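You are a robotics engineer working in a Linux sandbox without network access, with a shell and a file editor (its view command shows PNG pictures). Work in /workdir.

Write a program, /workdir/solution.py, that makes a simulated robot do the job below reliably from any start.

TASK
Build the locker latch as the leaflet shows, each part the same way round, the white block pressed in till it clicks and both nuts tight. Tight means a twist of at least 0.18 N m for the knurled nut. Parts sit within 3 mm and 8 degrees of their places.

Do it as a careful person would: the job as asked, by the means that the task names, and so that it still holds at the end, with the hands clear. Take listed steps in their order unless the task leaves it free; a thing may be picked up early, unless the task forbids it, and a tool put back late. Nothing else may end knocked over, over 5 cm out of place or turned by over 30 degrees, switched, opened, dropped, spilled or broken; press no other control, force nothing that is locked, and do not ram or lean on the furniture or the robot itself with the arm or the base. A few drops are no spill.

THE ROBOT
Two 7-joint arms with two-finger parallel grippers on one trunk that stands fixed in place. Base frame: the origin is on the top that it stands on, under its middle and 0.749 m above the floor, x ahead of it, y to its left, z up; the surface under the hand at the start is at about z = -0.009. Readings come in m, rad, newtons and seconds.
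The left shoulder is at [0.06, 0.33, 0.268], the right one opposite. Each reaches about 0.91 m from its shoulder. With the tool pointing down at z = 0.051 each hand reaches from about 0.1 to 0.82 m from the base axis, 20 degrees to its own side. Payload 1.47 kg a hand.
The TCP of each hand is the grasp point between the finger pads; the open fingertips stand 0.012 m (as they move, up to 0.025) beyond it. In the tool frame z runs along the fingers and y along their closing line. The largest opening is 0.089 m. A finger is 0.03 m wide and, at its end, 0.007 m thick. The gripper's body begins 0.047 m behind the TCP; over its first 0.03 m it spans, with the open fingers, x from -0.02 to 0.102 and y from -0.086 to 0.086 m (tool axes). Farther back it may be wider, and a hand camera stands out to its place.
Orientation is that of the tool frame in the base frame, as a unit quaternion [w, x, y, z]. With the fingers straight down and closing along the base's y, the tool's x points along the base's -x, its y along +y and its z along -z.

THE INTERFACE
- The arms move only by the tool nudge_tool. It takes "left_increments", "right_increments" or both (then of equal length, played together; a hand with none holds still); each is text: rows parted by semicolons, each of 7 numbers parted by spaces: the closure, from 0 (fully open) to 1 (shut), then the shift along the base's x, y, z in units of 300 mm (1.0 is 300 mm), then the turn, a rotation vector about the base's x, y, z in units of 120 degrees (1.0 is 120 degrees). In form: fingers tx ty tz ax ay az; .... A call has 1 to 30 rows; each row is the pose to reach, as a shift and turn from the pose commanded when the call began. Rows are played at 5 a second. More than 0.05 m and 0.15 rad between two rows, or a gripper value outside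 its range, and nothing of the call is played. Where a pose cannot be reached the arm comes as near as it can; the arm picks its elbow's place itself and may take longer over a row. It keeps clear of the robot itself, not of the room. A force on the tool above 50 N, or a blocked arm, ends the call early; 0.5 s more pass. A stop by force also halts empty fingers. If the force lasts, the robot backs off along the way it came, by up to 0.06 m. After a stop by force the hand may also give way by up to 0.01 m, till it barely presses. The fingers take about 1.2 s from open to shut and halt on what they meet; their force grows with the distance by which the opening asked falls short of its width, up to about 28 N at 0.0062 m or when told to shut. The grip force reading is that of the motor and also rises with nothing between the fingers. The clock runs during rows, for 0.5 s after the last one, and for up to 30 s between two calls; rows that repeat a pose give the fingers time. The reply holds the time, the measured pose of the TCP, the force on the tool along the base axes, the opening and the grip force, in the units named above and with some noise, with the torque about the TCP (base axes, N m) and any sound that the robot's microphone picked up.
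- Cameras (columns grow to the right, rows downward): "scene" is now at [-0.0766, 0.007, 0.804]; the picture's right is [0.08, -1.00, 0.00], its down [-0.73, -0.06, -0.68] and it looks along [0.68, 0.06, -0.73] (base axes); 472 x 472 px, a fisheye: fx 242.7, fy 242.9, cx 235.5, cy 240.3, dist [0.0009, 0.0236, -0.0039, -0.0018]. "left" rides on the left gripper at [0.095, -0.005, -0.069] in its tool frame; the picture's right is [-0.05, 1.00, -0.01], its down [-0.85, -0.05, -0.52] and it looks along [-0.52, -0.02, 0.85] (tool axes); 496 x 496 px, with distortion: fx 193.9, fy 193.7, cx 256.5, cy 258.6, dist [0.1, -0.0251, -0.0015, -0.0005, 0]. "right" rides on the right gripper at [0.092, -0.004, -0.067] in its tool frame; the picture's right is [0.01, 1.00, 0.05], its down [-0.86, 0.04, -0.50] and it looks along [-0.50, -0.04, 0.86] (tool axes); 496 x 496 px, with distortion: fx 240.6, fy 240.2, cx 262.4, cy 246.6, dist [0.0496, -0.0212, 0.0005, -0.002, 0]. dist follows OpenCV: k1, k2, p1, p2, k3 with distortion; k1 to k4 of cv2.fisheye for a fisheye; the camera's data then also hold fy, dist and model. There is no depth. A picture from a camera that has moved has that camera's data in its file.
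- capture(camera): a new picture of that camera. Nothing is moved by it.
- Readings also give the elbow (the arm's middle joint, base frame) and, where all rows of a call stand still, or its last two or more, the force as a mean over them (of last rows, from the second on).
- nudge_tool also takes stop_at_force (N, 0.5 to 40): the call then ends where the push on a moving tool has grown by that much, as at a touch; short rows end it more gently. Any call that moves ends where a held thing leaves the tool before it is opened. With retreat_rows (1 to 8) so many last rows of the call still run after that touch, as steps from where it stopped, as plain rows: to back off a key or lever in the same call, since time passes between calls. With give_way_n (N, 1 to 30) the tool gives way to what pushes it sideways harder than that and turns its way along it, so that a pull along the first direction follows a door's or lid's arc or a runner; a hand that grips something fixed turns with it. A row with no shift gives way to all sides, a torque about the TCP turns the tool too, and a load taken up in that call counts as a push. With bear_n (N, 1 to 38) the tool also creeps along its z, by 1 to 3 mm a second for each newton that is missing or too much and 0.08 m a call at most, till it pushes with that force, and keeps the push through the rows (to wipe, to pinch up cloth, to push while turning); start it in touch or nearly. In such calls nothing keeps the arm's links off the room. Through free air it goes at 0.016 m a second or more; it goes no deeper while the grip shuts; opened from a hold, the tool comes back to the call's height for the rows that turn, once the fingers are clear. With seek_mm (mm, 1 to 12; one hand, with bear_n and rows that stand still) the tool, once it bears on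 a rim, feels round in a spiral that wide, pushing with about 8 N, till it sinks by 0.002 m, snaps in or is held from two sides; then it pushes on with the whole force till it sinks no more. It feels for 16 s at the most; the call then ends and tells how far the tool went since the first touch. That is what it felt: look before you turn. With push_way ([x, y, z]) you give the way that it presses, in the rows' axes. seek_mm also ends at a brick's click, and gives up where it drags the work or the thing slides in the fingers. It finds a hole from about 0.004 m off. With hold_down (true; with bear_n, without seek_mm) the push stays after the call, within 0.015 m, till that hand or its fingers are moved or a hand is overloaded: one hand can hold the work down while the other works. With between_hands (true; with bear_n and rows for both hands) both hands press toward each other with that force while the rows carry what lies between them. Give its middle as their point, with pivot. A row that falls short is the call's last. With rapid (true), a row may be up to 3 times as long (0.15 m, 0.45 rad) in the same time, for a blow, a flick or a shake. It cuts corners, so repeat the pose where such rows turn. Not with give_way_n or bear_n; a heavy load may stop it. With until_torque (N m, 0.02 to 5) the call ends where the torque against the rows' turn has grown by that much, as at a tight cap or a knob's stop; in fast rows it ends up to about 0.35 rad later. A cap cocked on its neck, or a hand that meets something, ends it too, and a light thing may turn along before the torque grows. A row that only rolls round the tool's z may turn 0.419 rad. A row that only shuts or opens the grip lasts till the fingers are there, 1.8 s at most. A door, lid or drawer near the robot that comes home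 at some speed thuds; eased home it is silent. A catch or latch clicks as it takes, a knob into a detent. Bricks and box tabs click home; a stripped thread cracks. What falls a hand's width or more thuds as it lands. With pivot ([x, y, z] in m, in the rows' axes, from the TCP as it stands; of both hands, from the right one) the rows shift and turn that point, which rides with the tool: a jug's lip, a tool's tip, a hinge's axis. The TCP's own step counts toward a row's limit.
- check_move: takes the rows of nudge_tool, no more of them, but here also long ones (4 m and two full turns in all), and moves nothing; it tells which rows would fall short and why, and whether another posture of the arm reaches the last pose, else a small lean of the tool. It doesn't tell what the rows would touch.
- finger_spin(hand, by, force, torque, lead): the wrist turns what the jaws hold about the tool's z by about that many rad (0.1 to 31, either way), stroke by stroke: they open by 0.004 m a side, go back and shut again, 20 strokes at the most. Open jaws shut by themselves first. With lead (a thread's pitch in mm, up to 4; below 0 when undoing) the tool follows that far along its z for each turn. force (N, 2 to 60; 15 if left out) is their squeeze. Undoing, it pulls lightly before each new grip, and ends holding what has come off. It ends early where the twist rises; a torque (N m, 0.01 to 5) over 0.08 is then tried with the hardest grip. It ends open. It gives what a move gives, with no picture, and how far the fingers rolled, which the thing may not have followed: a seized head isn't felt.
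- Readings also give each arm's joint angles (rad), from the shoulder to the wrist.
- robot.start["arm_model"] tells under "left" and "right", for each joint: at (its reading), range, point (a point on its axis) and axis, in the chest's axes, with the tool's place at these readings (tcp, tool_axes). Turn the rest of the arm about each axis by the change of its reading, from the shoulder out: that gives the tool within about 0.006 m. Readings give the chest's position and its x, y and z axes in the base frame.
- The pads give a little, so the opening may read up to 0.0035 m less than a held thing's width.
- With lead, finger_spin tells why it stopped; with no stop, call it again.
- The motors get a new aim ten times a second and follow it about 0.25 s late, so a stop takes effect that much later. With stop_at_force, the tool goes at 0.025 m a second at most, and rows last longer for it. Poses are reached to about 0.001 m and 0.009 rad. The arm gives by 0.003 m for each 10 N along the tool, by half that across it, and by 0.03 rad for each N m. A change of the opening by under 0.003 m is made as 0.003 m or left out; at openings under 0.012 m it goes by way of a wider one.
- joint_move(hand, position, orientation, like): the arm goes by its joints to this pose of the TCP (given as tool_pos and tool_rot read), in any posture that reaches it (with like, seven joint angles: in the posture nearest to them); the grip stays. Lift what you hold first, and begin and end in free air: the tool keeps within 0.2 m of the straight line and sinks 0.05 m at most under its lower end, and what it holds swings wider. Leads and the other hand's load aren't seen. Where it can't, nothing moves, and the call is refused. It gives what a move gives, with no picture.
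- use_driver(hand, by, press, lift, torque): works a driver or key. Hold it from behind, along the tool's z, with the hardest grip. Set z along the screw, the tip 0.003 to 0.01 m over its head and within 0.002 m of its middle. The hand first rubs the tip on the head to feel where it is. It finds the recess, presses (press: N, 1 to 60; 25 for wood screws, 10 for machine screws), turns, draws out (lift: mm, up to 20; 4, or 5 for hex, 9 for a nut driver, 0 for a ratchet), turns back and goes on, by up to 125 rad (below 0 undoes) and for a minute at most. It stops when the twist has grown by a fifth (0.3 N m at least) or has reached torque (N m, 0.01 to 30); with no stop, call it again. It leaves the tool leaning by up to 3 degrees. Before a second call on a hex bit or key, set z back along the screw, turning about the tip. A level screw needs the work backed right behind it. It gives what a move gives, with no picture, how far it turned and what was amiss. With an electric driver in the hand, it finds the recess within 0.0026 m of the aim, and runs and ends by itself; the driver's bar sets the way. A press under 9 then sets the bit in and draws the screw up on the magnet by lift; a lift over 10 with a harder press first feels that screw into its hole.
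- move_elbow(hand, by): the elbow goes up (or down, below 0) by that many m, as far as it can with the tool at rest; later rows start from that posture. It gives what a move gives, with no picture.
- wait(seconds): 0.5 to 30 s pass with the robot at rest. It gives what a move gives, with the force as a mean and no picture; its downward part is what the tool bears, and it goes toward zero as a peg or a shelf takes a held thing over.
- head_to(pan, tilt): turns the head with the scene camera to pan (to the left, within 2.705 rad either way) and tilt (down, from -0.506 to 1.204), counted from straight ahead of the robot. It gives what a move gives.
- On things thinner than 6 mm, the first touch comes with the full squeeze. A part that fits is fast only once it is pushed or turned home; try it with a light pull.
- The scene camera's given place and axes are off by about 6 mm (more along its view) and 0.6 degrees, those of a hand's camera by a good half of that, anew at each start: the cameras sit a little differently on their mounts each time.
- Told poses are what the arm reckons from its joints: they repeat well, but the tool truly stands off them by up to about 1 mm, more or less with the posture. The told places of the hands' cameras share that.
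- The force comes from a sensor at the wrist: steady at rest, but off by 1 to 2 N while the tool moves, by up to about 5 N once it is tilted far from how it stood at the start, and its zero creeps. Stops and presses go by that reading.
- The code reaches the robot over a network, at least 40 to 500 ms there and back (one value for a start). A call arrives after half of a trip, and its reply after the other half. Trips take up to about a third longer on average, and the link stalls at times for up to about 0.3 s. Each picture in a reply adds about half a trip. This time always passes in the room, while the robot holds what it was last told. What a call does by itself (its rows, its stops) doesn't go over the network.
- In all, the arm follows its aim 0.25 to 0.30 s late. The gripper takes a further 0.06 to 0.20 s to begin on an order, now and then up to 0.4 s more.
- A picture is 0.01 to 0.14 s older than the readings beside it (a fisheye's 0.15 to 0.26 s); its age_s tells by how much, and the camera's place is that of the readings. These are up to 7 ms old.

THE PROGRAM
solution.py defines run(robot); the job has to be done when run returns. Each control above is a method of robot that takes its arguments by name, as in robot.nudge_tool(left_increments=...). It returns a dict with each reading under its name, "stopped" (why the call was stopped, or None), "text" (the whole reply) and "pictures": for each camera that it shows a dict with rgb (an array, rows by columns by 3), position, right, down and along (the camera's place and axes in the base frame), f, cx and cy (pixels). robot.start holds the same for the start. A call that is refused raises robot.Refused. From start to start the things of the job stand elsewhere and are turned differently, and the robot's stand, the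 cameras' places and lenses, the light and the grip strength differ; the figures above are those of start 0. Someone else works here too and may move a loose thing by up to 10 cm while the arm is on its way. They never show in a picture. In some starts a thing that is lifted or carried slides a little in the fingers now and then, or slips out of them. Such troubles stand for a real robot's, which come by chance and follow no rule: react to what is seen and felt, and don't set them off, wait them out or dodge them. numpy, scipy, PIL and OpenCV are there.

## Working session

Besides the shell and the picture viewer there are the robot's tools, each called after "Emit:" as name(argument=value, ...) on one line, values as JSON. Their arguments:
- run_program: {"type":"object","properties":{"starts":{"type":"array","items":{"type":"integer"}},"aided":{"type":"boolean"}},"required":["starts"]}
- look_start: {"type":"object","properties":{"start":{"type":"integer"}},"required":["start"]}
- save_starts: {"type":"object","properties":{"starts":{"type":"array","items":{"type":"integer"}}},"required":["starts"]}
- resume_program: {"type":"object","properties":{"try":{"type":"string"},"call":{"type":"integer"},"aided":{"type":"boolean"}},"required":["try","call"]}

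Start 0 reads:
t: 0.0
left_tool_pos: [0.3977, 0.4913, 0.2664]
left_tool_rot: [0.0, -0.001, 1.0, 0.001]
left_force: [0.0, 0.0, 0.0]
left_wrist_torque: [0.0, 0.0, 0.0]
left_opening: 0.0887
left_grasp_force: 0.0
left_joint angles: [-1.023, -0.4, 0.499, 2.272, 0.197, 1.23, 2.52]
left_elbow: [0.0439, 0.2561, 0.5562]
right_tool_pos: [0.3868, 0.0572, 0.293]
right_tool_rot: [0.0, 0.0, 1.0, 0.0]
right_force: [0.0, 0.0, 0.0]
right_wrist_torque: [0.0, 0.0, 0.0]
right_opening: 0.0887
right_grasp_force: 0.1
right_joint angles: [0.794, 0.096, 0.08, 1.74, -0.009, 1.307, -2.265]
right_elbow: [0.1129, -0.2699, 0.555]
chest position: [-0.0001, 0.0002, 0.2681]
chest axes: [[1.0, -0.0001, 0.0], [0.0001, 1.0, 0.0], [0.0, 0.0, 1.0]]
head pan, tilt: [0.084, 0.82]
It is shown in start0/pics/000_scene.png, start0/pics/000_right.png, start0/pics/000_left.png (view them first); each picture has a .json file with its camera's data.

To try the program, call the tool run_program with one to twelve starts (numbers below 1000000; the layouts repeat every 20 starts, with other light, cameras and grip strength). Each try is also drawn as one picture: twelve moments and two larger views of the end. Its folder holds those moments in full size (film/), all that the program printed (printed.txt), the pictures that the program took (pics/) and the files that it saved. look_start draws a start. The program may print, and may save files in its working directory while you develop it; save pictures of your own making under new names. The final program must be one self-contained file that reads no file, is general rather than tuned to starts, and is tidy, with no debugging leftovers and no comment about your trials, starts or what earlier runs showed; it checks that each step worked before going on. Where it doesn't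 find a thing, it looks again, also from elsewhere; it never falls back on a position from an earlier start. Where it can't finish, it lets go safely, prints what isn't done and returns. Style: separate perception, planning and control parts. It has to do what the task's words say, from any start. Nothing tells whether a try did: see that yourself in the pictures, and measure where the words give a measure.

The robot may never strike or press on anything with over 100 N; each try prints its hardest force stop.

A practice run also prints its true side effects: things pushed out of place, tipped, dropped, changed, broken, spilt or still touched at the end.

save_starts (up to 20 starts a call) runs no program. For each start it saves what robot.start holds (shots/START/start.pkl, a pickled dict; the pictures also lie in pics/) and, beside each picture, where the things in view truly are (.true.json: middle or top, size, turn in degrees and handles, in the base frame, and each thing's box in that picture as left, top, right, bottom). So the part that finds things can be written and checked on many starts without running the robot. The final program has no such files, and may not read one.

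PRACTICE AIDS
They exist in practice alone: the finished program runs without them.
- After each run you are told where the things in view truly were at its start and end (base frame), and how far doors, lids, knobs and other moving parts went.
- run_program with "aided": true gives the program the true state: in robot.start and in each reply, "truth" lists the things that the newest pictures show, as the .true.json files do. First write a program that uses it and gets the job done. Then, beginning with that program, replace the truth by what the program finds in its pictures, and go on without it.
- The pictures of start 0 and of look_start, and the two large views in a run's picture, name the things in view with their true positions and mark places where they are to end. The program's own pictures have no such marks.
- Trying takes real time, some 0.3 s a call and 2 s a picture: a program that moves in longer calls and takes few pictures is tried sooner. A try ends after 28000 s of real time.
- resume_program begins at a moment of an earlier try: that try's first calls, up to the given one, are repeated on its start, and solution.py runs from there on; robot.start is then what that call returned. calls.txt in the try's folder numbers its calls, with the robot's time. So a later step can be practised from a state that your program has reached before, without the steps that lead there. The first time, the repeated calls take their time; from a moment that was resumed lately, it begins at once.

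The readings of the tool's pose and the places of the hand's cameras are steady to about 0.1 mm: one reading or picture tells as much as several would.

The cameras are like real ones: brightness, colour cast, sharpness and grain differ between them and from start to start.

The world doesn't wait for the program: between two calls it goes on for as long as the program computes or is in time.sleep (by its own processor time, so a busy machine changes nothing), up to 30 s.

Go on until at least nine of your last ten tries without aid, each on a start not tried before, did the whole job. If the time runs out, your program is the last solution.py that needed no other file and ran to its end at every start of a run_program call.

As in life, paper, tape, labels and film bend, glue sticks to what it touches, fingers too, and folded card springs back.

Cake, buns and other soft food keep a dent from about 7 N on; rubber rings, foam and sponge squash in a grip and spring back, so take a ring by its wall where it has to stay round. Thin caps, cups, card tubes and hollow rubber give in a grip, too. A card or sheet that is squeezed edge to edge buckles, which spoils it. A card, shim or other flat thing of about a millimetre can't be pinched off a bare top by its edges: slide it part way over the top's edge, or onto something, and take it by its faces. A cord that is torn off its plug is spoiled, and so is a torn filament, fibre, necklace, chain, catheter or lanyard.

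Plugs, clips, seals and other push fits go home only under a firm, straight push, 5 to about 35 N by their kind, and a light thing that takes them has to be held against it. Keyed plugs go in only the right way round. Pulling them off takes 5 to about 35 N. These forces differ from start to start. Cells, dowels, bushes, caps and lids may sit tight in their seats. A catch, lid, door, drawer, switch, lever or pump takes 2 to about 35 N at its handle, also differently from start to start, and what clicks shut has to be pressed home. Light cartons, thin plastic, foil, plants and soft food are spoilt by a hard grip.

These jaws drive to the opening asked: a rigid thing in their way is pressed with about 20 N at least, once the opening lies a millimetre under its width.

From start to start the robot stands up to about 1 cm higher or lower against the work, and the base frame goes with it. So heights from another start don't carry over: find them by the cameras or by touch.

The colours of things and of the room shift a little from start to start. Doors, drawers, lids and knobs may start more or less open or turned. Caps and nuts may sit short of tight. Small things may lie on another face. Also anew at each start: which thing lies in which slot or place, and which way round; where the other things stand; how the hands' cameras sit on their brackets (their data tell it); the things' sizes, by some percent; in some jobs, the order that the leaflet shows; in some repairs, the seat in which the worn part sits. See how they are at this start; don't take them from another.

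```bash
cd /workdir; ls -laR . | head -50; cat start0/pics/*.json; nproc; free -g; python3 -c "import cv2, scipy, numpy; print(cv2.__version__, scipy.__version__, numpy.__version__)"; python3 --version; pip list 2>/dev/null
```

```text
.:
total 16
drwxr-xr-x  4 agent agent 4096 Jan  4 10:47 .
drwxr-xr-x 22 root  root  4096 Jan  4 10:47 ..
drwxr-xr-x  2 agent agent 4096 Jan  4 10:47 pics
drwxr-xr-x  3 agent agent 4096 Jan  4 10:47 start0

./pics:
total 8
drwxr-xr-x 2 agent agent 4096 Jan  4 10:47 .
drwxr-xr-x 4 agent agent 4096 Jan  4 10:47 ..

./start0:
total 12
drwxr-xr-x 3 agent agent 4096 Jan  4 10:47 .
drwxr-xr-x 4 agent agent 4096 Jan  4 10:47 ..
drwxr-xr-x 2 agent agent 4096 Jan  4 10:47 pics

./start0/pics:
total 1044
drwxr-xr-x 2 agent agent   4096 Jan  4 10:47 .
drwxr-xr-x 3 agent agent   4096 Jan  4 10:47 ..
-rw-r--r-- 1 agent agent    276 Jan  1  1970 000_left.json
-rw-r--r-- 1 agent agent 350130 Jan  1  1970 000_left.png
-rw-r--r-- 1 agent agent    278 Jan  1  1970 000_right.json
-rw-r--r-- 1 agent agent 341411 Jan  1  1970 000_right.png
-rw-r--r-- 1 agent agent    274 Jan  1  1970 000_scene.json
-rw-r--r-- 1 agent agent 349517 Jan  1  1970 000_scene.png
{"position": [0.3013, 0.4847, 0.3367], "right": [0.0491, 0.9987, 0.0137], "down": [0.8529, -0.0491, 0.5197], "along": [0.5196, -0.0138, -0.8543], "f": 193.9, "cx": 256.5, "cy": 258.6, "fy": 193.7, "dist": [0.1, -0.0251, -0.0015, -0.0005, 0], "model": "radial", "age_s": 0.038}{"position": [0.2946, 0.0533, 0.3607], "right": [-0.0118, 0.9988, -0.0485], "down": [0.8635, 0.0347, 0.5032], "along": [0.5043, -0.0359, -0.8627], "f": 240.6, "cx": 262.4, "cy": 246.6, "fy": 240.2, "dist": [0.0496, -0.0212, 0.0005, -0.002, 0], "model": "radial", "age_s": 0.032}{"position": [-0.0766, 0.007, 0.804], "right": [0.0828, -0.9966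, 0.0], "down": [-0.7284, -0.0605, -0.6825], "along": [0.6801, 0.0565, -0.7309], "f": 242.7, "cx": 235.5, "cy": 240.3, "fy": 242.9, "dist": [0.0009, 0.0236, -0.0039, -0.0018], "model": "fisheye", "age_s": 0.184}2
               total        used        free      shared  buff/cache   available
Mem:               3           0           3           0           0           3
Swap:              0           0           0
4.12.0 1.16.1 2.3.5
Python 3.13.15
```

View /workdir/start0/pics/000_scene.png

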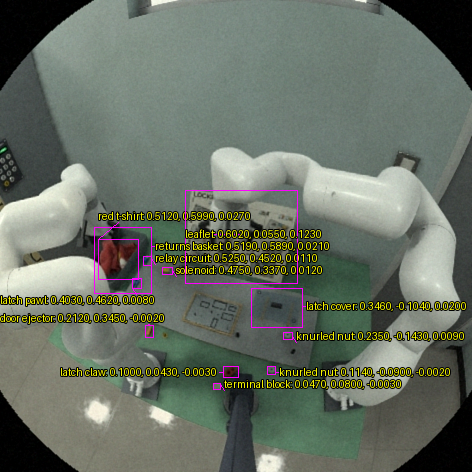

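View /workdir/start0/pics/000_right.png

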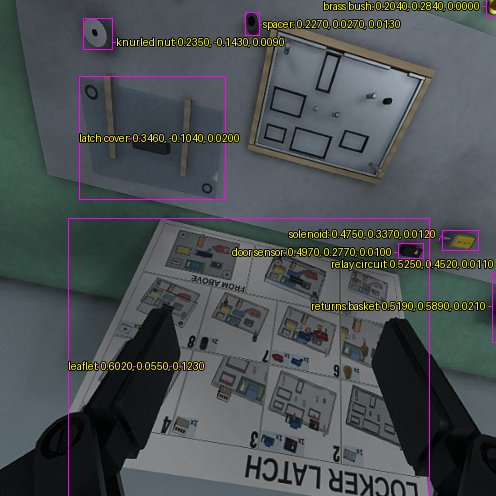

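View /workdir/start0/pics/000_left.png

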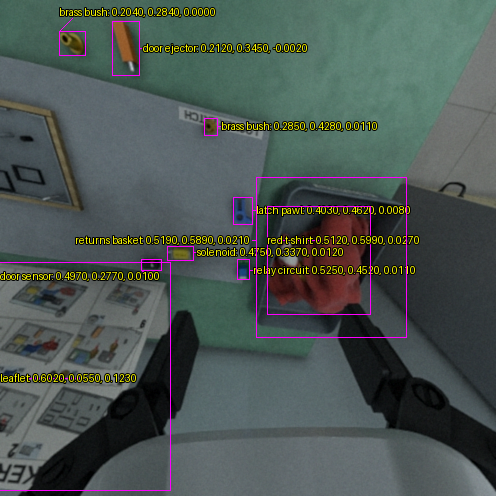

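Emit:
save_starts(starts=[0,1,2,3,4,5,6,7,8,9,10,11,12,13,14,15,16,17,18,19])

```text
shots/0: start.pkl, pics/000_scene.true.json, pics/000_right.true.json, pics/000_left.true.json
shots/1: start.pkl, pics/000_scene.true.json, pics/000_right.true.json, pics/000_left.true.json
shots/2: start.pkl, pics/000_scene.true.json, pics/000_right.true.json, pics/000_left.true.json
shots/3: start.pkl, pics/000_scene.true.json, pics/000_right.true.json, pics/000_left.true.json
shots/4: start.pkl, pics/000_scene.true.json, pics/000_right.true.json, pics/000_left.true.json
shots/5: start.pkl, pics/000_scene.true.json, pics/000_right.true.json, pics/000_left.true.json
shots/6: start.pkl, pics/000_scene.true.json, pics/000_right.true.json, pics/000_left.true.json
shots/7: start.pkl, pics/000_scene.true.json, pics/000_right.true.json, pics/000_left.true.json
shots/8: start.pkl, pics/000_scene.true.json, pics/000_right.true.json, pics/000_left.true.json
shots/9: start.pkl, pics/000_scene.true.json, pics/000_right.true.json, pics/000_left.true.json
shots/10: start.pkl, pics/000_scene.true.json, pics/000_right.true.json, pics/000_left.true.json
shots/11: start.pkl, pics/000_scene.true.json, pics/000_right.true.json, pics/000_left.true.json
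shots/12: start.pkl, pics/000_scene.true.json, pics/000_right.true.json, pics/000_left.true.json
shots/13: start.pkl, pics/000_scene.true.json, pics/000_right.true.json, pics/000_left.true.json
shots/14: start.pkl, pics/000_scene.true.json, pics/000_right.true.json, pics/000_left.true.json
shots/15: start.pkl, pics/000_scene.true.json, pics/000_right.true.json, pics/000_left.true.json
shots/16: start.pkl, pics/000_scene.true.json, pics/000_right.true.json, pics/000_left.true.json
shots/17: start.pkl, pics/000_scene.true.json, pics/000_right.true.json, pics/000_left.true.json
shots/18: start.pkl, pics/000_scene.true.json, pics/000_right.true.json, pics/000_left.true.json
shots/19: start.pkl, pics/000_scene.true.json, pics/000_right.true.json, pics/000_left.true.json
```

```bash
cd /workdir; ls -R shots/0; cat shots/0/pics/000_scene.true.json; echo; cat shots/0/pics/000_right.true.json; echo; cat shots/0/pics/000_left.true.json; python3 -c "
import pickle
d=pickle.load(open('shots/0/start.pkl','rb'))
for k,v in d.items():
    if k=='pictures':
        for c,p in v.items(): print(c,{a:(b if a!='rgb' else b.shape) for a,b in p.items()})
    else: print(k,':',v)
"
```

```text
shots/0:
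pics
start.pkl

shots/0/pics:
000_left.json
000_left.png
000_left.true.json
000_right.json
000_right.png
000_right.true.json
000_scene.json
000_scene.png
000_scene.true.json
{"time_s": 0.0, "things": [{"name": "brass bush", "centre": [0.204, 0.284, 0.0], "size": [0.017, 0.017, 0.018], "yaw": 74.0, "tilt": 0, "foot_top_z": [-0.009, 0.009]}, {"name": "brass bush", "centre": [0.285, 0.428, 0.011], "size": [0.017, 0.017, 0.018], "yaw": -47.0, "tilt": 0, "foot_top_z": [0.002, 0.02]}, {"name": "latch claw", "centre": [0.1, 0.043, -0.003], "size": [0.052, 0.026, 0.012], "yaw": 131.0, "tilt": 0, "foot_top_z": [-0.009, 0.002], "box": [223, 366, 238, 377]}, {"name": "latch pawl", "centre": [0.403, 0.462, 0.008], "size": [0.044, 0.031, 0.012], "yaw": 176.0, "tilt": 0, "foot_top_z": [0.002, 0.014], "box": [132, 278, 141, 288]}, {"name": "solenoid", "centre": [0.475, 0.337, 0.012], "size": [0.043, 0.019, 0.019], "yaw": 82.0, "tilt": 0, "foot_top_z": [0.002, 0.021], "box": [162, 267, 172, 274]}, {"name": "door sensor", "centre": [0.497, 0.277, 0.01], "size": [0.027, 0.018, 0.015], "yaw": -97.0, "tilt": 0, "foot_top_z": [0.002, 0.017]}, {"name": "door ejector", "centre": [0.212, 0.345, -0.002], "size": [0.011, 0.04, 0.015], "yaw": 89.0, "tilt": 0, "foot_top_z": [-0.009, 0.006], "box": [145, 325, 153, 337]}, {"name": "relay circuit", "centre": [0.525, 0.452, 0.011], "size": [0.044, 0.023, 0.018], "yaw": -5.0, "tilt": 0, "foot_top_z": [0.002, 0.02], "box": [143, 256, 151, 265]}, {"name": "spacer", "centre": [0.227, 0.027, 0.013], "size": [0.013, 0.013, 0.022], "yaw": 116.0, "tilt": 0, "foot_top_z": [0.002, 0.024]}, {"name": "latch cover", "centre": [0.346, -0.104, 0.02], "size": [0.172, 0.115, 0.021], "yaw": 79.0, "tilt": 0, "foot_top_z": [0.01, 0.031], "box": [251, 288, 302, 327]}, {"name":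 "terminal block", "centre": [0.047, 0.08, -0.003], "size": [0.021, 0.012, 0.018], "yaw": 94.0, "tilt": 90, "foot_top_z": [-0.009, 0.003], "box": [213, 383, 220, 389]}, {"name": "knurled nut", "centre": [0.114, -0.09, -0.002], "size": [0.025, 0.025, 0.014], "yaw": 55.0, "tilt": 0, "foot_top_z": [-0.009, 0.005], "box": [267, 366, 275, 374]}, {"name": "knurled nut", "centre": [0.235, -0.143, 0.009], "size": [0.025, 0.025, 0.014], "yaw": 81.0, "tilt": 0, "foot_top_z": [0.002, 0.017], "box": [283, 332, 292, 339]}, {"name": "red t-shirt", "centre": [0.512, 0.599, 0.027], "corners": [[0.407, 0.629, 0.002], [0.54, 0.499, 0.003], [0.633, 0.559, -0.004], [0.439, 0.687, 0.0]], "top_z": 0.107, "own_corners": [[0.448, 0.621, -0.004], [0.506, 0.6, -0.004], [0.525, 0.503, -0.002], [0.471, 0.673, -0.005]], "lies_open": 0.19, "neck": [0.606, 0.552, -0.004], "box": [98, 239, 138, 279]}, {"name": "leaflet", "centre": [0.602, 0.055, 0.123], "size": [0.42, 0.193, 0.265], "yaw": -103.0, "tilt": 0, "foot_top_z": [-0.009, 0.256], "box": [185, 190, 297, 283]}, {"name": "returns basket", "centre": [0.519, 0.589, 0.021], "size": [0.175, 0.294, 0.06], "yaw": -103.0, "tilt": 0, "foot_top_z": [-0.009, 0.051], "box": [94, 227, 151, 293]}]}
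{"time_s": 0.0, "things": [{"name": "brass bush", "centre": [0.204, 0.284, 0.0], "size": [0.017, 0.017, 0.018], "yaw": 74.0, "tilt": 0, "foot_top_z": [-0.009, 0.009], "box": [486, -9, 514, 16]}, {"name": "brass bush", "centre": [0.285, 0.428, 0.011], "size": [0.017, 0.017, 0.018], "yaw": -47.0, "tilt": 0, "foot_top_z": [0.002, 0.02]}, {"name": "latch claw", "centre": [0.1, 0.043, -0.003], "size": [0.052, 0.026, 0.012], "yaw": 131.0, "tilt": 0, "foot_top_z": [-0.009, 0.002]}, {"name": "latch pawl", "centre": [0.403, 0.462, 0.008], "size": [0.044, 0.031, 0.012], "yaw": 176.0, "tilt": 0, "foot_top_z": [0.002, 0.014]}, {"name": "solenoid", "centre": [0.475, 0.337, 0.012], "size": [0.043, 0.019, 0.019], "yaw": 82.0, "tilt": 0, "foot_top_z": [0.002, 0.021], "box": [442, 230, 478, 250]}, {"name": "door sensor", "centre": [0.497, 0.277, 0.01], "size": [0.027, 0.018, 0.015], "yaw": -97.0, "tilt": 0, "foot_top_z": [0.002, 0.017], "box": [398, 243, 423, 258]}, {"name": "door ejector", "centre": [0.212, 0.345, -0.002], "size": [0.011, 0.04, 0.015], "yaw": 89.0, "tilt": 0, "foot_top_z": [-0.009, 0.006]}, {"name": "relay circuit", "centre": [0.525, 0.452, 0.011], "size": [0.044, 0.023, 0.018], "yaw": -5.0, "tilt": 0, "foot_top_z": [0.002, 0.02], "box": [498, 254, 529, 279]}, {"name": "spacer", "centre": [0.227, 0.027, 0.013], "size": [0.013, 0.013, 0.022], "yaw": 116.0, "tilt": 0, "foot_top_z": [0.002, 0.024], "box": [245, 12, 259, 35]}, {"name": "latch cover", "centre": [0.346, -0.104, 0.02], "size": [0.172, 0.115, 0.021], "yaw": 79.0, "tilt": 0, "foot_top_z": [0.01, 0.031], "box": [79, 76, 225, 199]}, {"name": "terminal block", "centre": [0.047, 0.08, -0.003], "size": [0.021, 0.012, 0.018], "yaw": 94.0, "tilt": 90, "foot_top_z": [-0.009, 0.003]}, {"name": "knurled nut", "centre": [0.114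, -0.09, -0.002], "size": [0.025, 0.025, 0.014], "yaw": 55.0, "tilt": 0, "foot_top_z": [-0.009, 0.005]}, {"name": "knurled nut", "centre": [0.235, -0.143, 0.009], "size": [0.025, 0.025, 0.014], "yaw": 81.0, "tilt": 0, "foot_top_z": [0.002, 0.017], "box": [83, 18, 112, 49]}, {"name": "red t-shirt", "centre": [0.512, 0.599, 0.027], "corners": [[0.407, 0.629, 0.002], [0.54, 0.499, 0.003], [0.633, 0.559, -0.004], [0.439, 0.687, 0.0]], "top_z": 0.107, "own_corners": [[0.448, 0.621, -0.004], [0.506, 0.6, -0.004], [0.525, 0.503, -0.002], [0.471, 0.673, -0.005]], "lies_open": 0.19, "neck": [0.606, 0.552, -0.004]}, {"name": "leaflet", "centre": [0.602, 0.055, 0.123], "size": [0.42, 0.193, 0.265], "yaw": -103.0, "tilt": 0, "foot_top_z": [-0.009, 0.256], "box": [68, 218, 429, 513]}, {"name": "returns basket", "centre": [0.519, 0.589, 0.021], "size": [0.175, 0.294, 0.06], "yaw": -103.0, "tilt": 0, "foot_top_z": [-0.009, 0.051], "box": [492, 272, 529, 342]}]}
{"time_s": 0.0, "things": [{"name": "brass bush", "centre": [0.204, 0.284, 0.0], "size": [0.017, 0.017, 0.018], "yaw": 74.0, "tilt": 0, "foot_top_z": [-0.009, 0.009], "box": [59, 31, 85, 55]}, {"name": "brass bush", "centre": [0.285, 0.428, 0.011], "size": [0.017, 0.017, 0.018], "yaw": -47.0, "tilt": 0, "foot_top_z": [0.002, 0.02], "box": [204, 118, 217, 135]}, {"name": "latch claw", "centre": [0.1, 0.043, -0.003], "size": [0.052, 0.026, 0.012], "yaw": 131.0, "tilt": 0, "foot_top_z": [-0.009, 0.002]}, {"name": "latch pawl", "centre": [0.403, 0.462, 0.008], "size": [0.044, 0.031, 0.012], "yaw": 176.0, "tilt": 0, "foot_top_z": [0.002, 0.014], "box": [233, 197, 252, 224]}, {"name": "solenoid", "centre": [0.475, 0.337, 0.012], "size": [0.043, 0.019, 0.019], "yaw": 82.0, "tilt": 0, "foot_top_z": [0.002, 0.021], "box": [167, 246, 193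, 260]}, {"name": "door sensor", "centre": [0.497, 0.277, 0.01], "size": [0.027, 0.018, 0.015], "yaw": -97.0, "tilt": 0, "foot_top_z": [0.002, 0.017], "box": [141, 259, 161, 270]}, {"name": "door ejector", "centre": [0.212, 0.345, -0.002], "size": [0.011, 0.04, 0.015], "yaw": 89.0, "tilt": 0, "foot_top_z": [-0.009, 0.006], "box": [112, 21, 139, 75]}, {"name": "relay circuit", "centre": [0.525, 0.452, 0.011], "size": [0.044, 0.023, 0.018], "yaw": -5.0, "tilt": 0, "foot_top_z": [0.002, 0.02], "box": [237, 259, 249, 279]}, {"name": "spacer", "centre": [0.227, 0.027, 0.013], "size": [0.013, 0.013, 0.022], "yaw": 116.0, "tilt": 0, "foot_top_z": [0.002, 0.024]}, {"name": "latch cover", "centre": [0.346, -0.104, 0.02], "size": [0.172, 0.115, 0.021], "yaw": 79.0, "tilt": 0, "foot_top_z": [0.01, 0.031]}, {"name": "terminal block", "centre": [0.047, 0.08, -0.003], "size": [0.021, 0.012, 0.018], "yaw": 94.0, "tilt": 90, "foot_top_z": [-0.009, 0.003]}, {"name": "knurled nut", "centre": [0.114, -0.09, -0.002], "size": [0.025, 0.025, 0.014], "yaw": 55.0, "tilt": 0, "foot_top_z": [-0.009, 0.005]}, {"name": "knurled nut", "centre": [0.235, -0.143, 0.009], "size": [0.025, 0.025, 0.014], "yaw": 81.0, "tilt": 0, "foot_top_z": [0.002, 0.017]}, {"name": "red t-shirt", "centre": [0.512, 0.599, 0.027], "corners": [[0.407, 0.629, 0.002], [0.54, 0.499, 0.003], [0.633, 0.559, -0.004], [0.439, 0.687, 0.0]], "top_z": 0.107, "own_corners": [[0.448, 0.621, -0.004], [0.506, 0.6, -0.004], [0.525, 0.503, -0.002], [0.471, 0.673, -0.005]], "lies_open": 0.19, "neck": [0.606, 0.552, -0.004], "box": [267, 206, 370, 314]}, {"name": "leaflet", "centre": [0.602, 0.055, 0.123], "size": [0.42, 0.193, 0.265], "yaw": -103.0, "tilt": 0, "foot_top_z": [-0.009, 0.256], "box": [-8, 262, 170, 490]}, {"name": "returns basket",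 "centre": [0.519, 0.589, 0.021], "size": [0.175, 0.294, 0.06], "yaw": -103.0, "tilt": 0, "foot_top_z": [-0.009, 0.051], "box": [256, 177, 406, 337]}]}stopped : None
text : t: 0.0
left_tool_pos: [0.3977, 0.4913, 0.2664]
left_tool_rot: [0.0, -0.001, 1.0, 0.001]
left_force: [0.0, 0.0, 0.0]
left_wrist_torque: [0.0, 0.0, 0.0]
left_opening: 0.0887
left_grasp_force: 0.0
left_joint angles: [-1.023, -0.4, 0.499, 2.272, 0.197, 1.23, 2.52]
left_elbow: [0.0439, 0.2561, 0.5562]
right_tool_pos: [0.3868, 0.0572, 0.293]
right_tool_rot: [0.0, 0.0, 1.0, 0.0]
right_force: [0.0, 0.0, 0.0]
right_wrist_torque: [0.0, 0.0, 0.0]
right_opening: 0.0887
right_grasp_force: 0.1
right_joint angles: [0.794, 0.096, 0.08, 1.74, -0.009, 1.307, -2.265]
right_elbow: [0.1129, -0.2699, 0.555]
chest position: [-0.0001, 0.0002, 0.2681]
chest axes: [[1.0, -0.0001, 0.0], [0.0001, 1.0, 0.0], [0.0, 0.0, 1.0]]
head pan, tilt: [0.084, 0.82]
t : 0.0
left_tool_pos : [0.3977, 0.4913, 0.2664]
left_tool_rot : [0.0, -0.001, 1.0, 0.001]
left_force : [0.0, 0.0, 0.0]
left_wrist_torque : [0.0, 0.0, 0.0]
left_opening : 0.0887
left_grasp_force : 0.0
left_joint angles : [-1.023, -0.4, 0.499, 2.272, 0.197, 1.23, 2.52]
left_elbow : [0.0439, 0.2561, 0.5562]
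right_tool_pos : [0.3868, 0.0572, 0.293]
right_tool_rot : [0.0, 0.0, 1.0, 0.0]
right_force : [0.0, 0.0, 0.0]
right_wrist_torque : [0.0, 0.0, 0.0]
right_opening : 0.0887
right_grasp_force : 0.1
right_joint angles : [0.794, 0.096, 0.08, 1.74, -0.009, 1.307, -2.265]
right_elbow : [0.1129, -0.2699, 0.555]
chest position : [-0.0001, 0.0002, 0.2681]
chest axes : [[1.0, -0.0001, 0.0], [0.0001, 1.0, 0.0], [0.0, 0.0, 1.0]]
head pan, tilt : [0.084, 0.82]
scene {'position': array([-0.0766,  0.007 ,  0.804 ]), 'right': array([ 0.0828, -0.9966,  0.    ]), 'down': array([-0.7284, -0.0605, -0.6825]), 'along': array([ 0.6801,  0.0565, -0.7309]), 'f': 242.7, 'cx': 235.5, 'cy': 240.3, 'fy': 242.9, 'dist': array([ 0.0009,  0.0236, -0.0039, -0.0018]), 'model': 'fisheye', 'age_s': 0.184, 'rgb': (472, 472, 3)}
right {'position': array([0.2946, 0.0533, 0.3607]), 'right': array([-0.0118,  0.9988, -0.0485]), 'down': array([0.8635, 0.0347, 0.5032]), 'along': array([ 0.5043, -0.0359, -0.8627]), 'f': 240.6, 'cx': 262.4, 'cy': 246.6, 'fy': 240.2, 'dist': array([ 0.0496, -0.0212,  0.0005, -0.002 ,  0.    ]), 'model': 'radial', 'age_s': 0.032, 'rgb': (496, 496, 3)}
left {'position': array([0.3013, 0.4847, 0.3367]), 'right': array([0.0491, 0.9987, 0.0137]), 'down': array([ 0.8529, -0.0491,  0.5197]), 'along': array([ 0.5196, -0.0138, -0.8543]), 'f': 193.9, 'cx': 256.5, 'cy': 258.6, 'fy': 193.7, 'dist': array([ 0.1   , -0.0251, -0.0015, -0.0005,  0.    ]), 'model': 'radial', 'age_s': 0.038, 'rgb': (496, 496, 3)}
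arm_model : {'left': {'at': [-1.02241, -0.40003, 0.50004, 2.27277, 0.19722, 1.22976, 2.5206], 'range': [[-3.05433, 3.05433], [-2.02458, 2.05949], [-3.05433, 3.05433], [-0.05236, 3.15905], [-3.05433, 3.05433], [-1.65806, 3.10669], [-3.05433, 3.05433]], 'point': [[0.06, 0.33, 0.0], [0.06, 0.33, 0.0], [0.0005, 0.2326, 0.2699], [0.0441, 0.2557, 0.2878], [0.3358, 0.4466, 0.2452], [0.3358, 0.4466, 0.2452], [0.3974, 0.4911, 0.1482]], 'axis': [[0.0, 0.0, -1.0], [-0.8533, 0.5214, 0.0], [0.203, 0.3323, -0.9211], [-0.5186, 0.8344, 0.1867], [-0.7653, -0.5504, 0.3337], [-0.5833, 0.8123, 0.0021], [0.0007, -0.0021, 1.0]], 'slides': [False, False, False, False, False, False, False], 'tcp': [0.3974, 0.4914, -0.0016], 'tool_axes': [[-1.0, -0.0018, 0.0007], [-0.0018, 1.0, 0.0021], [-0.0007, 0.0021, -1.0]]}, 'right': {'at': [0.7943, 0.09634, 0.07976, 1.73957, -0.0082, 1.30708, -2.26614], 'range': [[-3.05433, 3.05433], [-2.02458, 2.05949], [-3.05433, 3.05433], [-0.05236, 3.15905], [-3.05433, 3.05433], [-1.65806, 3.10669], [-3.05433, 3.05433]], 'point': [[0.06, -0.33, 0.0], [0.06, -0.33, 0.0], [0.0797, -0.3099, 0.2917], [0.1133, -0.2698, 0.2866], [0.3384, -0.0007, 0.2718], [0.3384, -0.0007, 0.2718], [0.3871, 0.0575, 0.1748]], 'axis': [[0.0, 0.0, 1.0], [-0.7134, 0.7008, 0.0], [0.0674, 0.0686, 0.9954], [-0.7667, 0.642, 0.0077], [0.6181, 0.7413, -0.2616], [-0.7681, 0.6404, -0.0002], [-0.0005, -0.0008, -1.0]], 'slides': [False, False, False, False, False, False, False], 'tcp': [0.387, 0.0574, 0.025], 'tool_axes': [[-1.0, -0.0003, 0.0005], [-0.0003, 1.0, -0.0008], [-0.0005, -0.0008, -1.0]]}}
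```

```bash
cd /workdir; cat > /tmp/a.py <<'E'
import pickle,json,numpy as np
for s in range(20):
    d=pickle.load(open(f'shots/{s}/start.pkl','rb'))
    print('---',s,d['left_tool_pos'],d['right_tool_pos'],d['left_tool_rot'],d['right_tool_rot'],d['head pan, tilt'],d['chest position'])
    for c,p in d['pictures'].items(): print('   ',c,p['rgb'].shape,p['f'],p['cx'],p['cy'],p['model'],p['dist'],p['position'],p['along'])
    t=json.load(open(f'shots/{s}/pics/000_scene.true.json'))['things']
    for x in t: print('     ',x['name'],x['centre'],x.get('size'),x.get('yaw'),x.get('tilt'),x.get('foot_top_z'))
E
python3 /tmp/a.py > /tmp/a.txt; wc /tmp/a.txt; sed -n 20,105p /tmp/a.txt
```

```text
  394  5399 37418 /tmp/a.txt
      returns basket [0.519, 0.589, 0.021] [0.175, 0.294, 0.06] -103.0 0 [-0.009, 0.051]
--- 1 [0.3829, 0.377, 0.3145] [0.4612, -0.0333, 0.2789] [0.001, 0.0, 1.0, 0.0] [-0.001, 0.0, 1.0, 0.0] [0.344, 0.906] [0.0002, -0.0001, 0.2677]
    scene (472, 472, 3) 254.6 250.2 231.7 fisheye [-0.0223  0.0154  0.0012 -0.0013] [-0.0858  0.0265  0.7969] [ 0.5806  0.2075 -0.7873]
    right (496, 496, 3) 219.0 247.8 246.5 radial [ 0.1    -0.0164 -0.001   0.0015  0.    ] [ 0.3671 -0.0304  0.3491] [ 0.4479 -0.0337 -0.8935]
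    left (496, 496, 3) 225.7 240.5 250.0 radial [ 0.083  -0.0054 -0.0008  0.0001  0.    ] [0.2969 0.3786 0.3824] [ 0.5305 -0.0598 -0.8456]
      brass bush [0.225, 0.226, 0.0] [0.017, 0.017, 0.018] 175.0 0 [-0.009, 0.009]
      brass bush [0.293, 0.378, 0.012] [0.017, 0.017, 0.018] 119.0 0 [0.003, 0.02]
      latch claw [0.323, 0.446, 0.008] [0.052, 0.025, 0.011] 110.0 0 [0.003, 0.014]
      latch pawl [0.496, 0.267, 0.008] [0.043, 0.031, 0.011] -13.0 0 [0.003, 0.014]
      solenoid [0.529, 0.407, 0.012] [0.042, 0.019, 0.019] 50.0 0 [0.003, 0.021]
      door sensor [0.472, 0.197, 0.01] [0.026, 0.018, 0.015] 47.0 0 [0.003, 0.018]
      door ejector [0.233, 0.336, -0.003] [0.011, 0.04, 0.015] 163.0 90 [-0.009, 0.003]
      relay circuit [0.332, 0.313, 0.012] [0.043, 0.023, 0.018] 12.0 0 [0.003, 0.02]
      spacer [0.399, 0.007, 0.013] [0.013, 0.013, 0.022] 170.0 0 [0.003, 0.024]
      latch cover [0.387, -0.13, 0.02] [0.17, 0.113, 0.021] 69.0 0 [0.01, 0.031]
      terminal block [0.311, 0.248, 0.009] [0.021, 0.012, 0.018] -177.0 90 [0.003, 0.015]
      knurled nut [0.131, -0.059, -0.002] [0.025, 0.025, 0.014] 70.0 0 [-0.009, 0.005]
      knurled nut [0.255, -0.121, 0.01] [0.025, 0.025, 0.014] 173.0 0 [0.003, 0.017]
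      leaflet [0.617, 0.023, 0.124] [0.42, 0.193, 0.265] -95.0 0 [-0.009, 0.257]
      latch kit board [0.362, 0.104, 0.001] [0.736, 0.283, 0.019] -98.0 0 [-0.009, 0.01]
      latch case [0.33, 0.108, 0.022] [0.17, 0.113, 0.039] -98.0 0 [0.003, 0.041]
--- 2 [0.4473, 0.2, 0.2863] [0.427, -0.1787, 0.254] [-0.001, -0.001, 1.0, 0.0] [0.0, 0.0, 1.0, 0.0] [-0.213, 1.201] [-0.0, 0.0, 0.2678]
    scene (472, 472, 3) 244.8 239.4 237.3 fisheye [-0.0211  0.0149 -0.0024 -0.0026] [-0.1032 -0.0123  0.7767] [ 0.3542 -0.0764 -0.932 ]
    right (496, 496, 3) 212.0 248.3 249.3 radial [ 0.0705 -0.0097  0.0009 -0.0018  0.    ] [ 0.3396 -0.18    0.324 ] [ 0.4515  0.0074 -0.8922]
    left (496, 496, 3) 181.7 247.7 251.0 radial [ 0.1    -0.0094 -0.0008  0.0009  0.    ] [0.362  0.2039 0.3532] [ 0.5657 -0.015  -0.8245]
      brass bush [0.286, 0.23, 0.012] [0.017, 0.017, 0.018] -42.0 0 [0.003, 0.021]
      latch claw [0.515, 0.262, 0.009] [0.053, 0.026, 0.012] -91.0 0 [0.003, 0.015]
      latch pawl [0.504, 0.357, 0.009] [0.044, 0.032, 0.012] -125.0 0 [0.003, 0.015]
      solenoid [0.427, -0.103, 0.013] [0.043, 0.019, 0.019] -170.0 0 [0.003, 0.022]
      door sensor [0.32, 0.329, 0.011] [0.027, 0.018, 0.015] 6.0 0 [0.003, 0.019]
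      door ejector [0.187, 0.157, -0.001] [0.011, 0.04, 0.015] -1.0 0 [-0.008, 0.007]
      relay circuit [0.336, 0.151, 0.012] [0.044, 0.023, 0.018] 158.0 0 [0.003, 0.021]
      spacer [0.496, -0.156, 0.014] [0.013, 0.013, 0.022] -117.0 0 [0.003, 0.025]
      spacer [0.246, -0.399, -0.002] [0.013, 0.013, 0.022] -140.0 90 [-0.011, 0.007]
      latch cover [0.393, -0.236, 0.021] [0.172, 0.115, 0.021] 76.0 0 [0.011, 0.032]
      knurled nut [0.225, -0.29, 0.01] [0.025, 0.025, 0.014] -82.0 0 [0.003, 0.018]
      knurled nut [0.291, -0.264, 0.01] [0.025, 0.025, 0.014] -158.0 0 [0.003, 0.018]
      latch kit board [0.372, 0.003, 0.001] [0.746, 0.287, 0.019] -97.0 0 [-0.008, 0.011]
      latch case [0.339, 0.007, 0.023] [0.172, 0.115, 0.039] -97.0 0 [0.003, 0.043]
      leaflet [0.638, 0.002, 0.124] [0.42, 0.193, 0.265] -97.0 0 [-0.008, 0.257]
      red t-shirt [0.487, 0.502, 0.029] None None None None
--- 3 [0.3965, 0.2392, 0.2898] [0.3825, -0.0837, 0.2885] [0.0, 0.0, 1.0, 0.0] [0.0, 0.0, 1.0, 0.0] [-0.461, 0.778] [-0.0002, 0.0002, 0.2682]
    scene (472, 472, 3) 253.6 232.6 221.8 fisheye [ 0.0296  0.0101 -0.0029 -0.0011] [-0.0832 -0.0382  0.8076] [ 0.638  -0.3175 -0.7016]
    right (496, 496, 3) 220.8 240.5 253.6 radial [ 0.1    -0.0274  0.0004 -0.0003  0.    ] [ 0.293  -0.0893  0.3571] [ 0.5325 -0.0069 -0.8464]
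    left (496, 496, 3) 226.0 262.1 235.1 radial [ 0.0986 -0.0321 -0.001  -0.0024  0.    ] [0.3085 0.2338 0.3553] [ 0.5807 -0.0013 -0.8141]
      brass bush [0.212, 0.249, 0.0] [0.017, 0.017, 0.018] 55.0 0 [-0.009, 0.009]
      brass bush [0.289, 0.123, 0.011] [0.017, 0.017, 0.018] -39.0 0 [0.002, 0.021]
      latch claw [0.366, 0.137, 0.008] [0.053, 0.026, 0.012] -115.0 0 [0.002, 0.014]
      latch pawl [0.373, 0.312, 0.008] [0.044, 0.032, 0.012] 48.0 0 [0.002, 0.014]
      solenoid [0.497, 0.272, 0.012] [0.043, 0.019, 0.019] 28.0 0 [0.002, 0.022]
      door sensor [0.521, 0.171, 0.01] [0.027, 0.018, 0.015] -131.0 0 [0.002, 0.018]
      door ejector [0.293, 0.309, 0.01] [0.012, 0.041, 0.015] -16.0 0 [0.002, 0.018]
      relay circuit [0.503, 0.334, 0.011] [0.044, 0.023, 0.018] 127.0 0 [0.002, 0.021]
      spacer [0.319, -0.382, 0.002] [0.014, 0.014, 0.022] 119.0 0 [-0.009, 0.013]
      latch cover [0.382, -0.218, 0.021] [0.174, 0.116, 0.021] -8.0 0 [0.01, 0.031]
      terminal block [0.124, -0.107, -0.003] [0.021, 0.013, 0.018] 40.0 90 [-0.009, 0.003]
      knurled nut [0.202, -0.344, 0.01] [0.025, 0.025, 0.014] 89.0 0 [0.002, 0.017]
      knurled nut [0.289, -0.304, 0.01] [0.025, 0.025, 0.014] 71.0 0 [0.002, 0.017]
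      latch case [0.337, 0.008, 0.022] [0.174, 0.116, 0.04] -97.0 0 [0.002, 0.042]
      latch kit board [0.37, 0.003, 0.0] [0.753, 0.29, 0.019] -97.0 0 [-0.009, 0.01]
      leaflet [0.639, 0.002, 0.123] [0.42, 0.193, 0.265] -99.0 0 [-0.009, 0.256]
--- 4 [0.4097, 0.2147, 0.299] [0.4332, -0.1611, 0.283] [0.0, 0.001, 1.0, -0.001] [-0.001, 0.0, 1.0, -0.001] [0.325, 1.045] [0.0001, -0.0001, 0.2681]
    scene (472, 472, 3) 268.0 250.2 233.0 fisheye [-0.0224 -0.0057  0.0027 -0.0022] [-0.0939  0.0222  0.7866] [ 0.4751  0.1598 -0.8653]
    right (496, 496, 3) 237.3 242.4 237.5 radial [ 0.0628 -0.0088  0.001  -0.0009  0.    ] [ 0.3414 -0.1558  0.3489] [ 4.674e-01  8.000e-04 -8.840e-01]
    left (496, 496, 3) 185.2 242.4 254.9 radial [ 0.1    -0.0049 -0.0006 -0.0009  0.    ] [0.3226 0.2117 0.3648] [ 0.454   0.0333 -0.8903]
      brass bush [0.212, 0.22, 0.012] [0.017, 0.017, 0.018] -149.0 0 [0.003, 0.022]
      brass bush [0.263, 0.122, 0.012] [0.017, 0.017, 0.018] 89.0 0 [0.003, 0.022]
      latch claw [0.42, 0.093, 0.009] [0.053, 0.026, 0.012] -120.0 0 [0.003, 0.015]
      latch pawl [0.414, 0.318, 0.009] [0.044, 0.032, 0.012] 90.0 0 [0.003, 0.015]
      solenoid [0.455, -0.112, 0.013] [0.043, 0.019, 0.019] 136.0 0 [0.003, 0.023]
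      door sensor [0.441, 0.172, 0.011] [0.027, 0.018, 0.015] -103.0 0 [0.003, 0.019]
      door ejector [0.153, 0.162, 0.0] [0.012, 0.04, 0.015] 5.0 0 [-0.008, 0.007]
      relay circuit [0.399, 0.233, 0.012] [0.044, 0.023, 0.018] -158.0 0 [0.003, 0.022]
      spacer [0.495, -0.006, 0.014] [0.013, 0.013, 0.022] -110.0 0 [0.003, 0.025]
      spacer [0.295, -0.37, 0.014] [0.013, 0.013, 0.022] -160.0 0 [0.003, 0.025]
      latch cover [0.443, -0.243, 0.022] [0.173, 0.115, 0.021] 86.0 0 [0.011, 0.032]
      terminal block [0.338, -0.203, 0.01] [0.021, 0.012, 0.018] -76.0 90 [0.003, 0.016]
      knurled nut [0.212, -0.245, -0.001] [0.025, 0.025, 0.014] -155.0 0 [-0.008, 0.006]
      knurled nut [0.336, -0.326, 0.011] [0.025, 0.025, 0.014] 83.0 0 [0.003, 0.018]
      leaflet [0.629, -0.008, 0.124] [0.42, 0.193, 0.265] -86.0 0 [-0.008, 0.257]
      latch case [0.33, -0.025, 0.023] [0.173, 0.115, 0.039] -84.0 0 [0.003, 0.043]
--- 5 [0.3633, 0.4702, 0.3513] [0.3856, 0.0707, 0.3435] [0.001, -0.001, 1.0, 0.001] [0.0, 0.001, 1.0, 0.0] [0.082, 1.103] [0.0, -0.0, 0.2679]
    scene (472, 472, 3) 256.5 250.2 242.1 fisheye [ 0.0236  0.008  -0.002  -0.0023] [-0.0947  0.0053  0.7827] [ 0.4494  0.0371 -0.8926]
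    right (496, 496, 3) 230.8 245.6 244.5 radial [ 0.0921 -0.0153  0.     -0.0003  0.    ] [0.2953 0.0768 0.4086] [ 0.5501  0.0412 -0.8341]
    left (496, 496, 3) 208.3 250.3 252.9 radial [ 0.1    -0.0084  0.0005 -0.0014  0.    ] [0.2749 0.4743 0.422 ] [ 0.4708 -0.0339 -0.8816]
      brass bush [0.306, 0.486, 0.016] [0.017, 0.017, 0.018] -78.0 0 [0.007, 0.025]
```

```bash
cd /workdir; mkdir -p v; cat > /tmp/b.py <<'E'
import pickle,json,numpy as np,cv2
ims=[]
for s in range(20):
    d=pickle.load(open(f'shots/{s}/start.pkl','rb'))
    ims.append(cv2.resize(d['pictures']['scene']['rgb'],(472,472))[150:450,36:436,::-1])
cv2.imwrite('v/scenes.png',np.vstack([np.hstack(ims[i*4:i*4+4]) for i in range(5)]))
E
python3 /tmp/b.py
```

```text
(no output)
```

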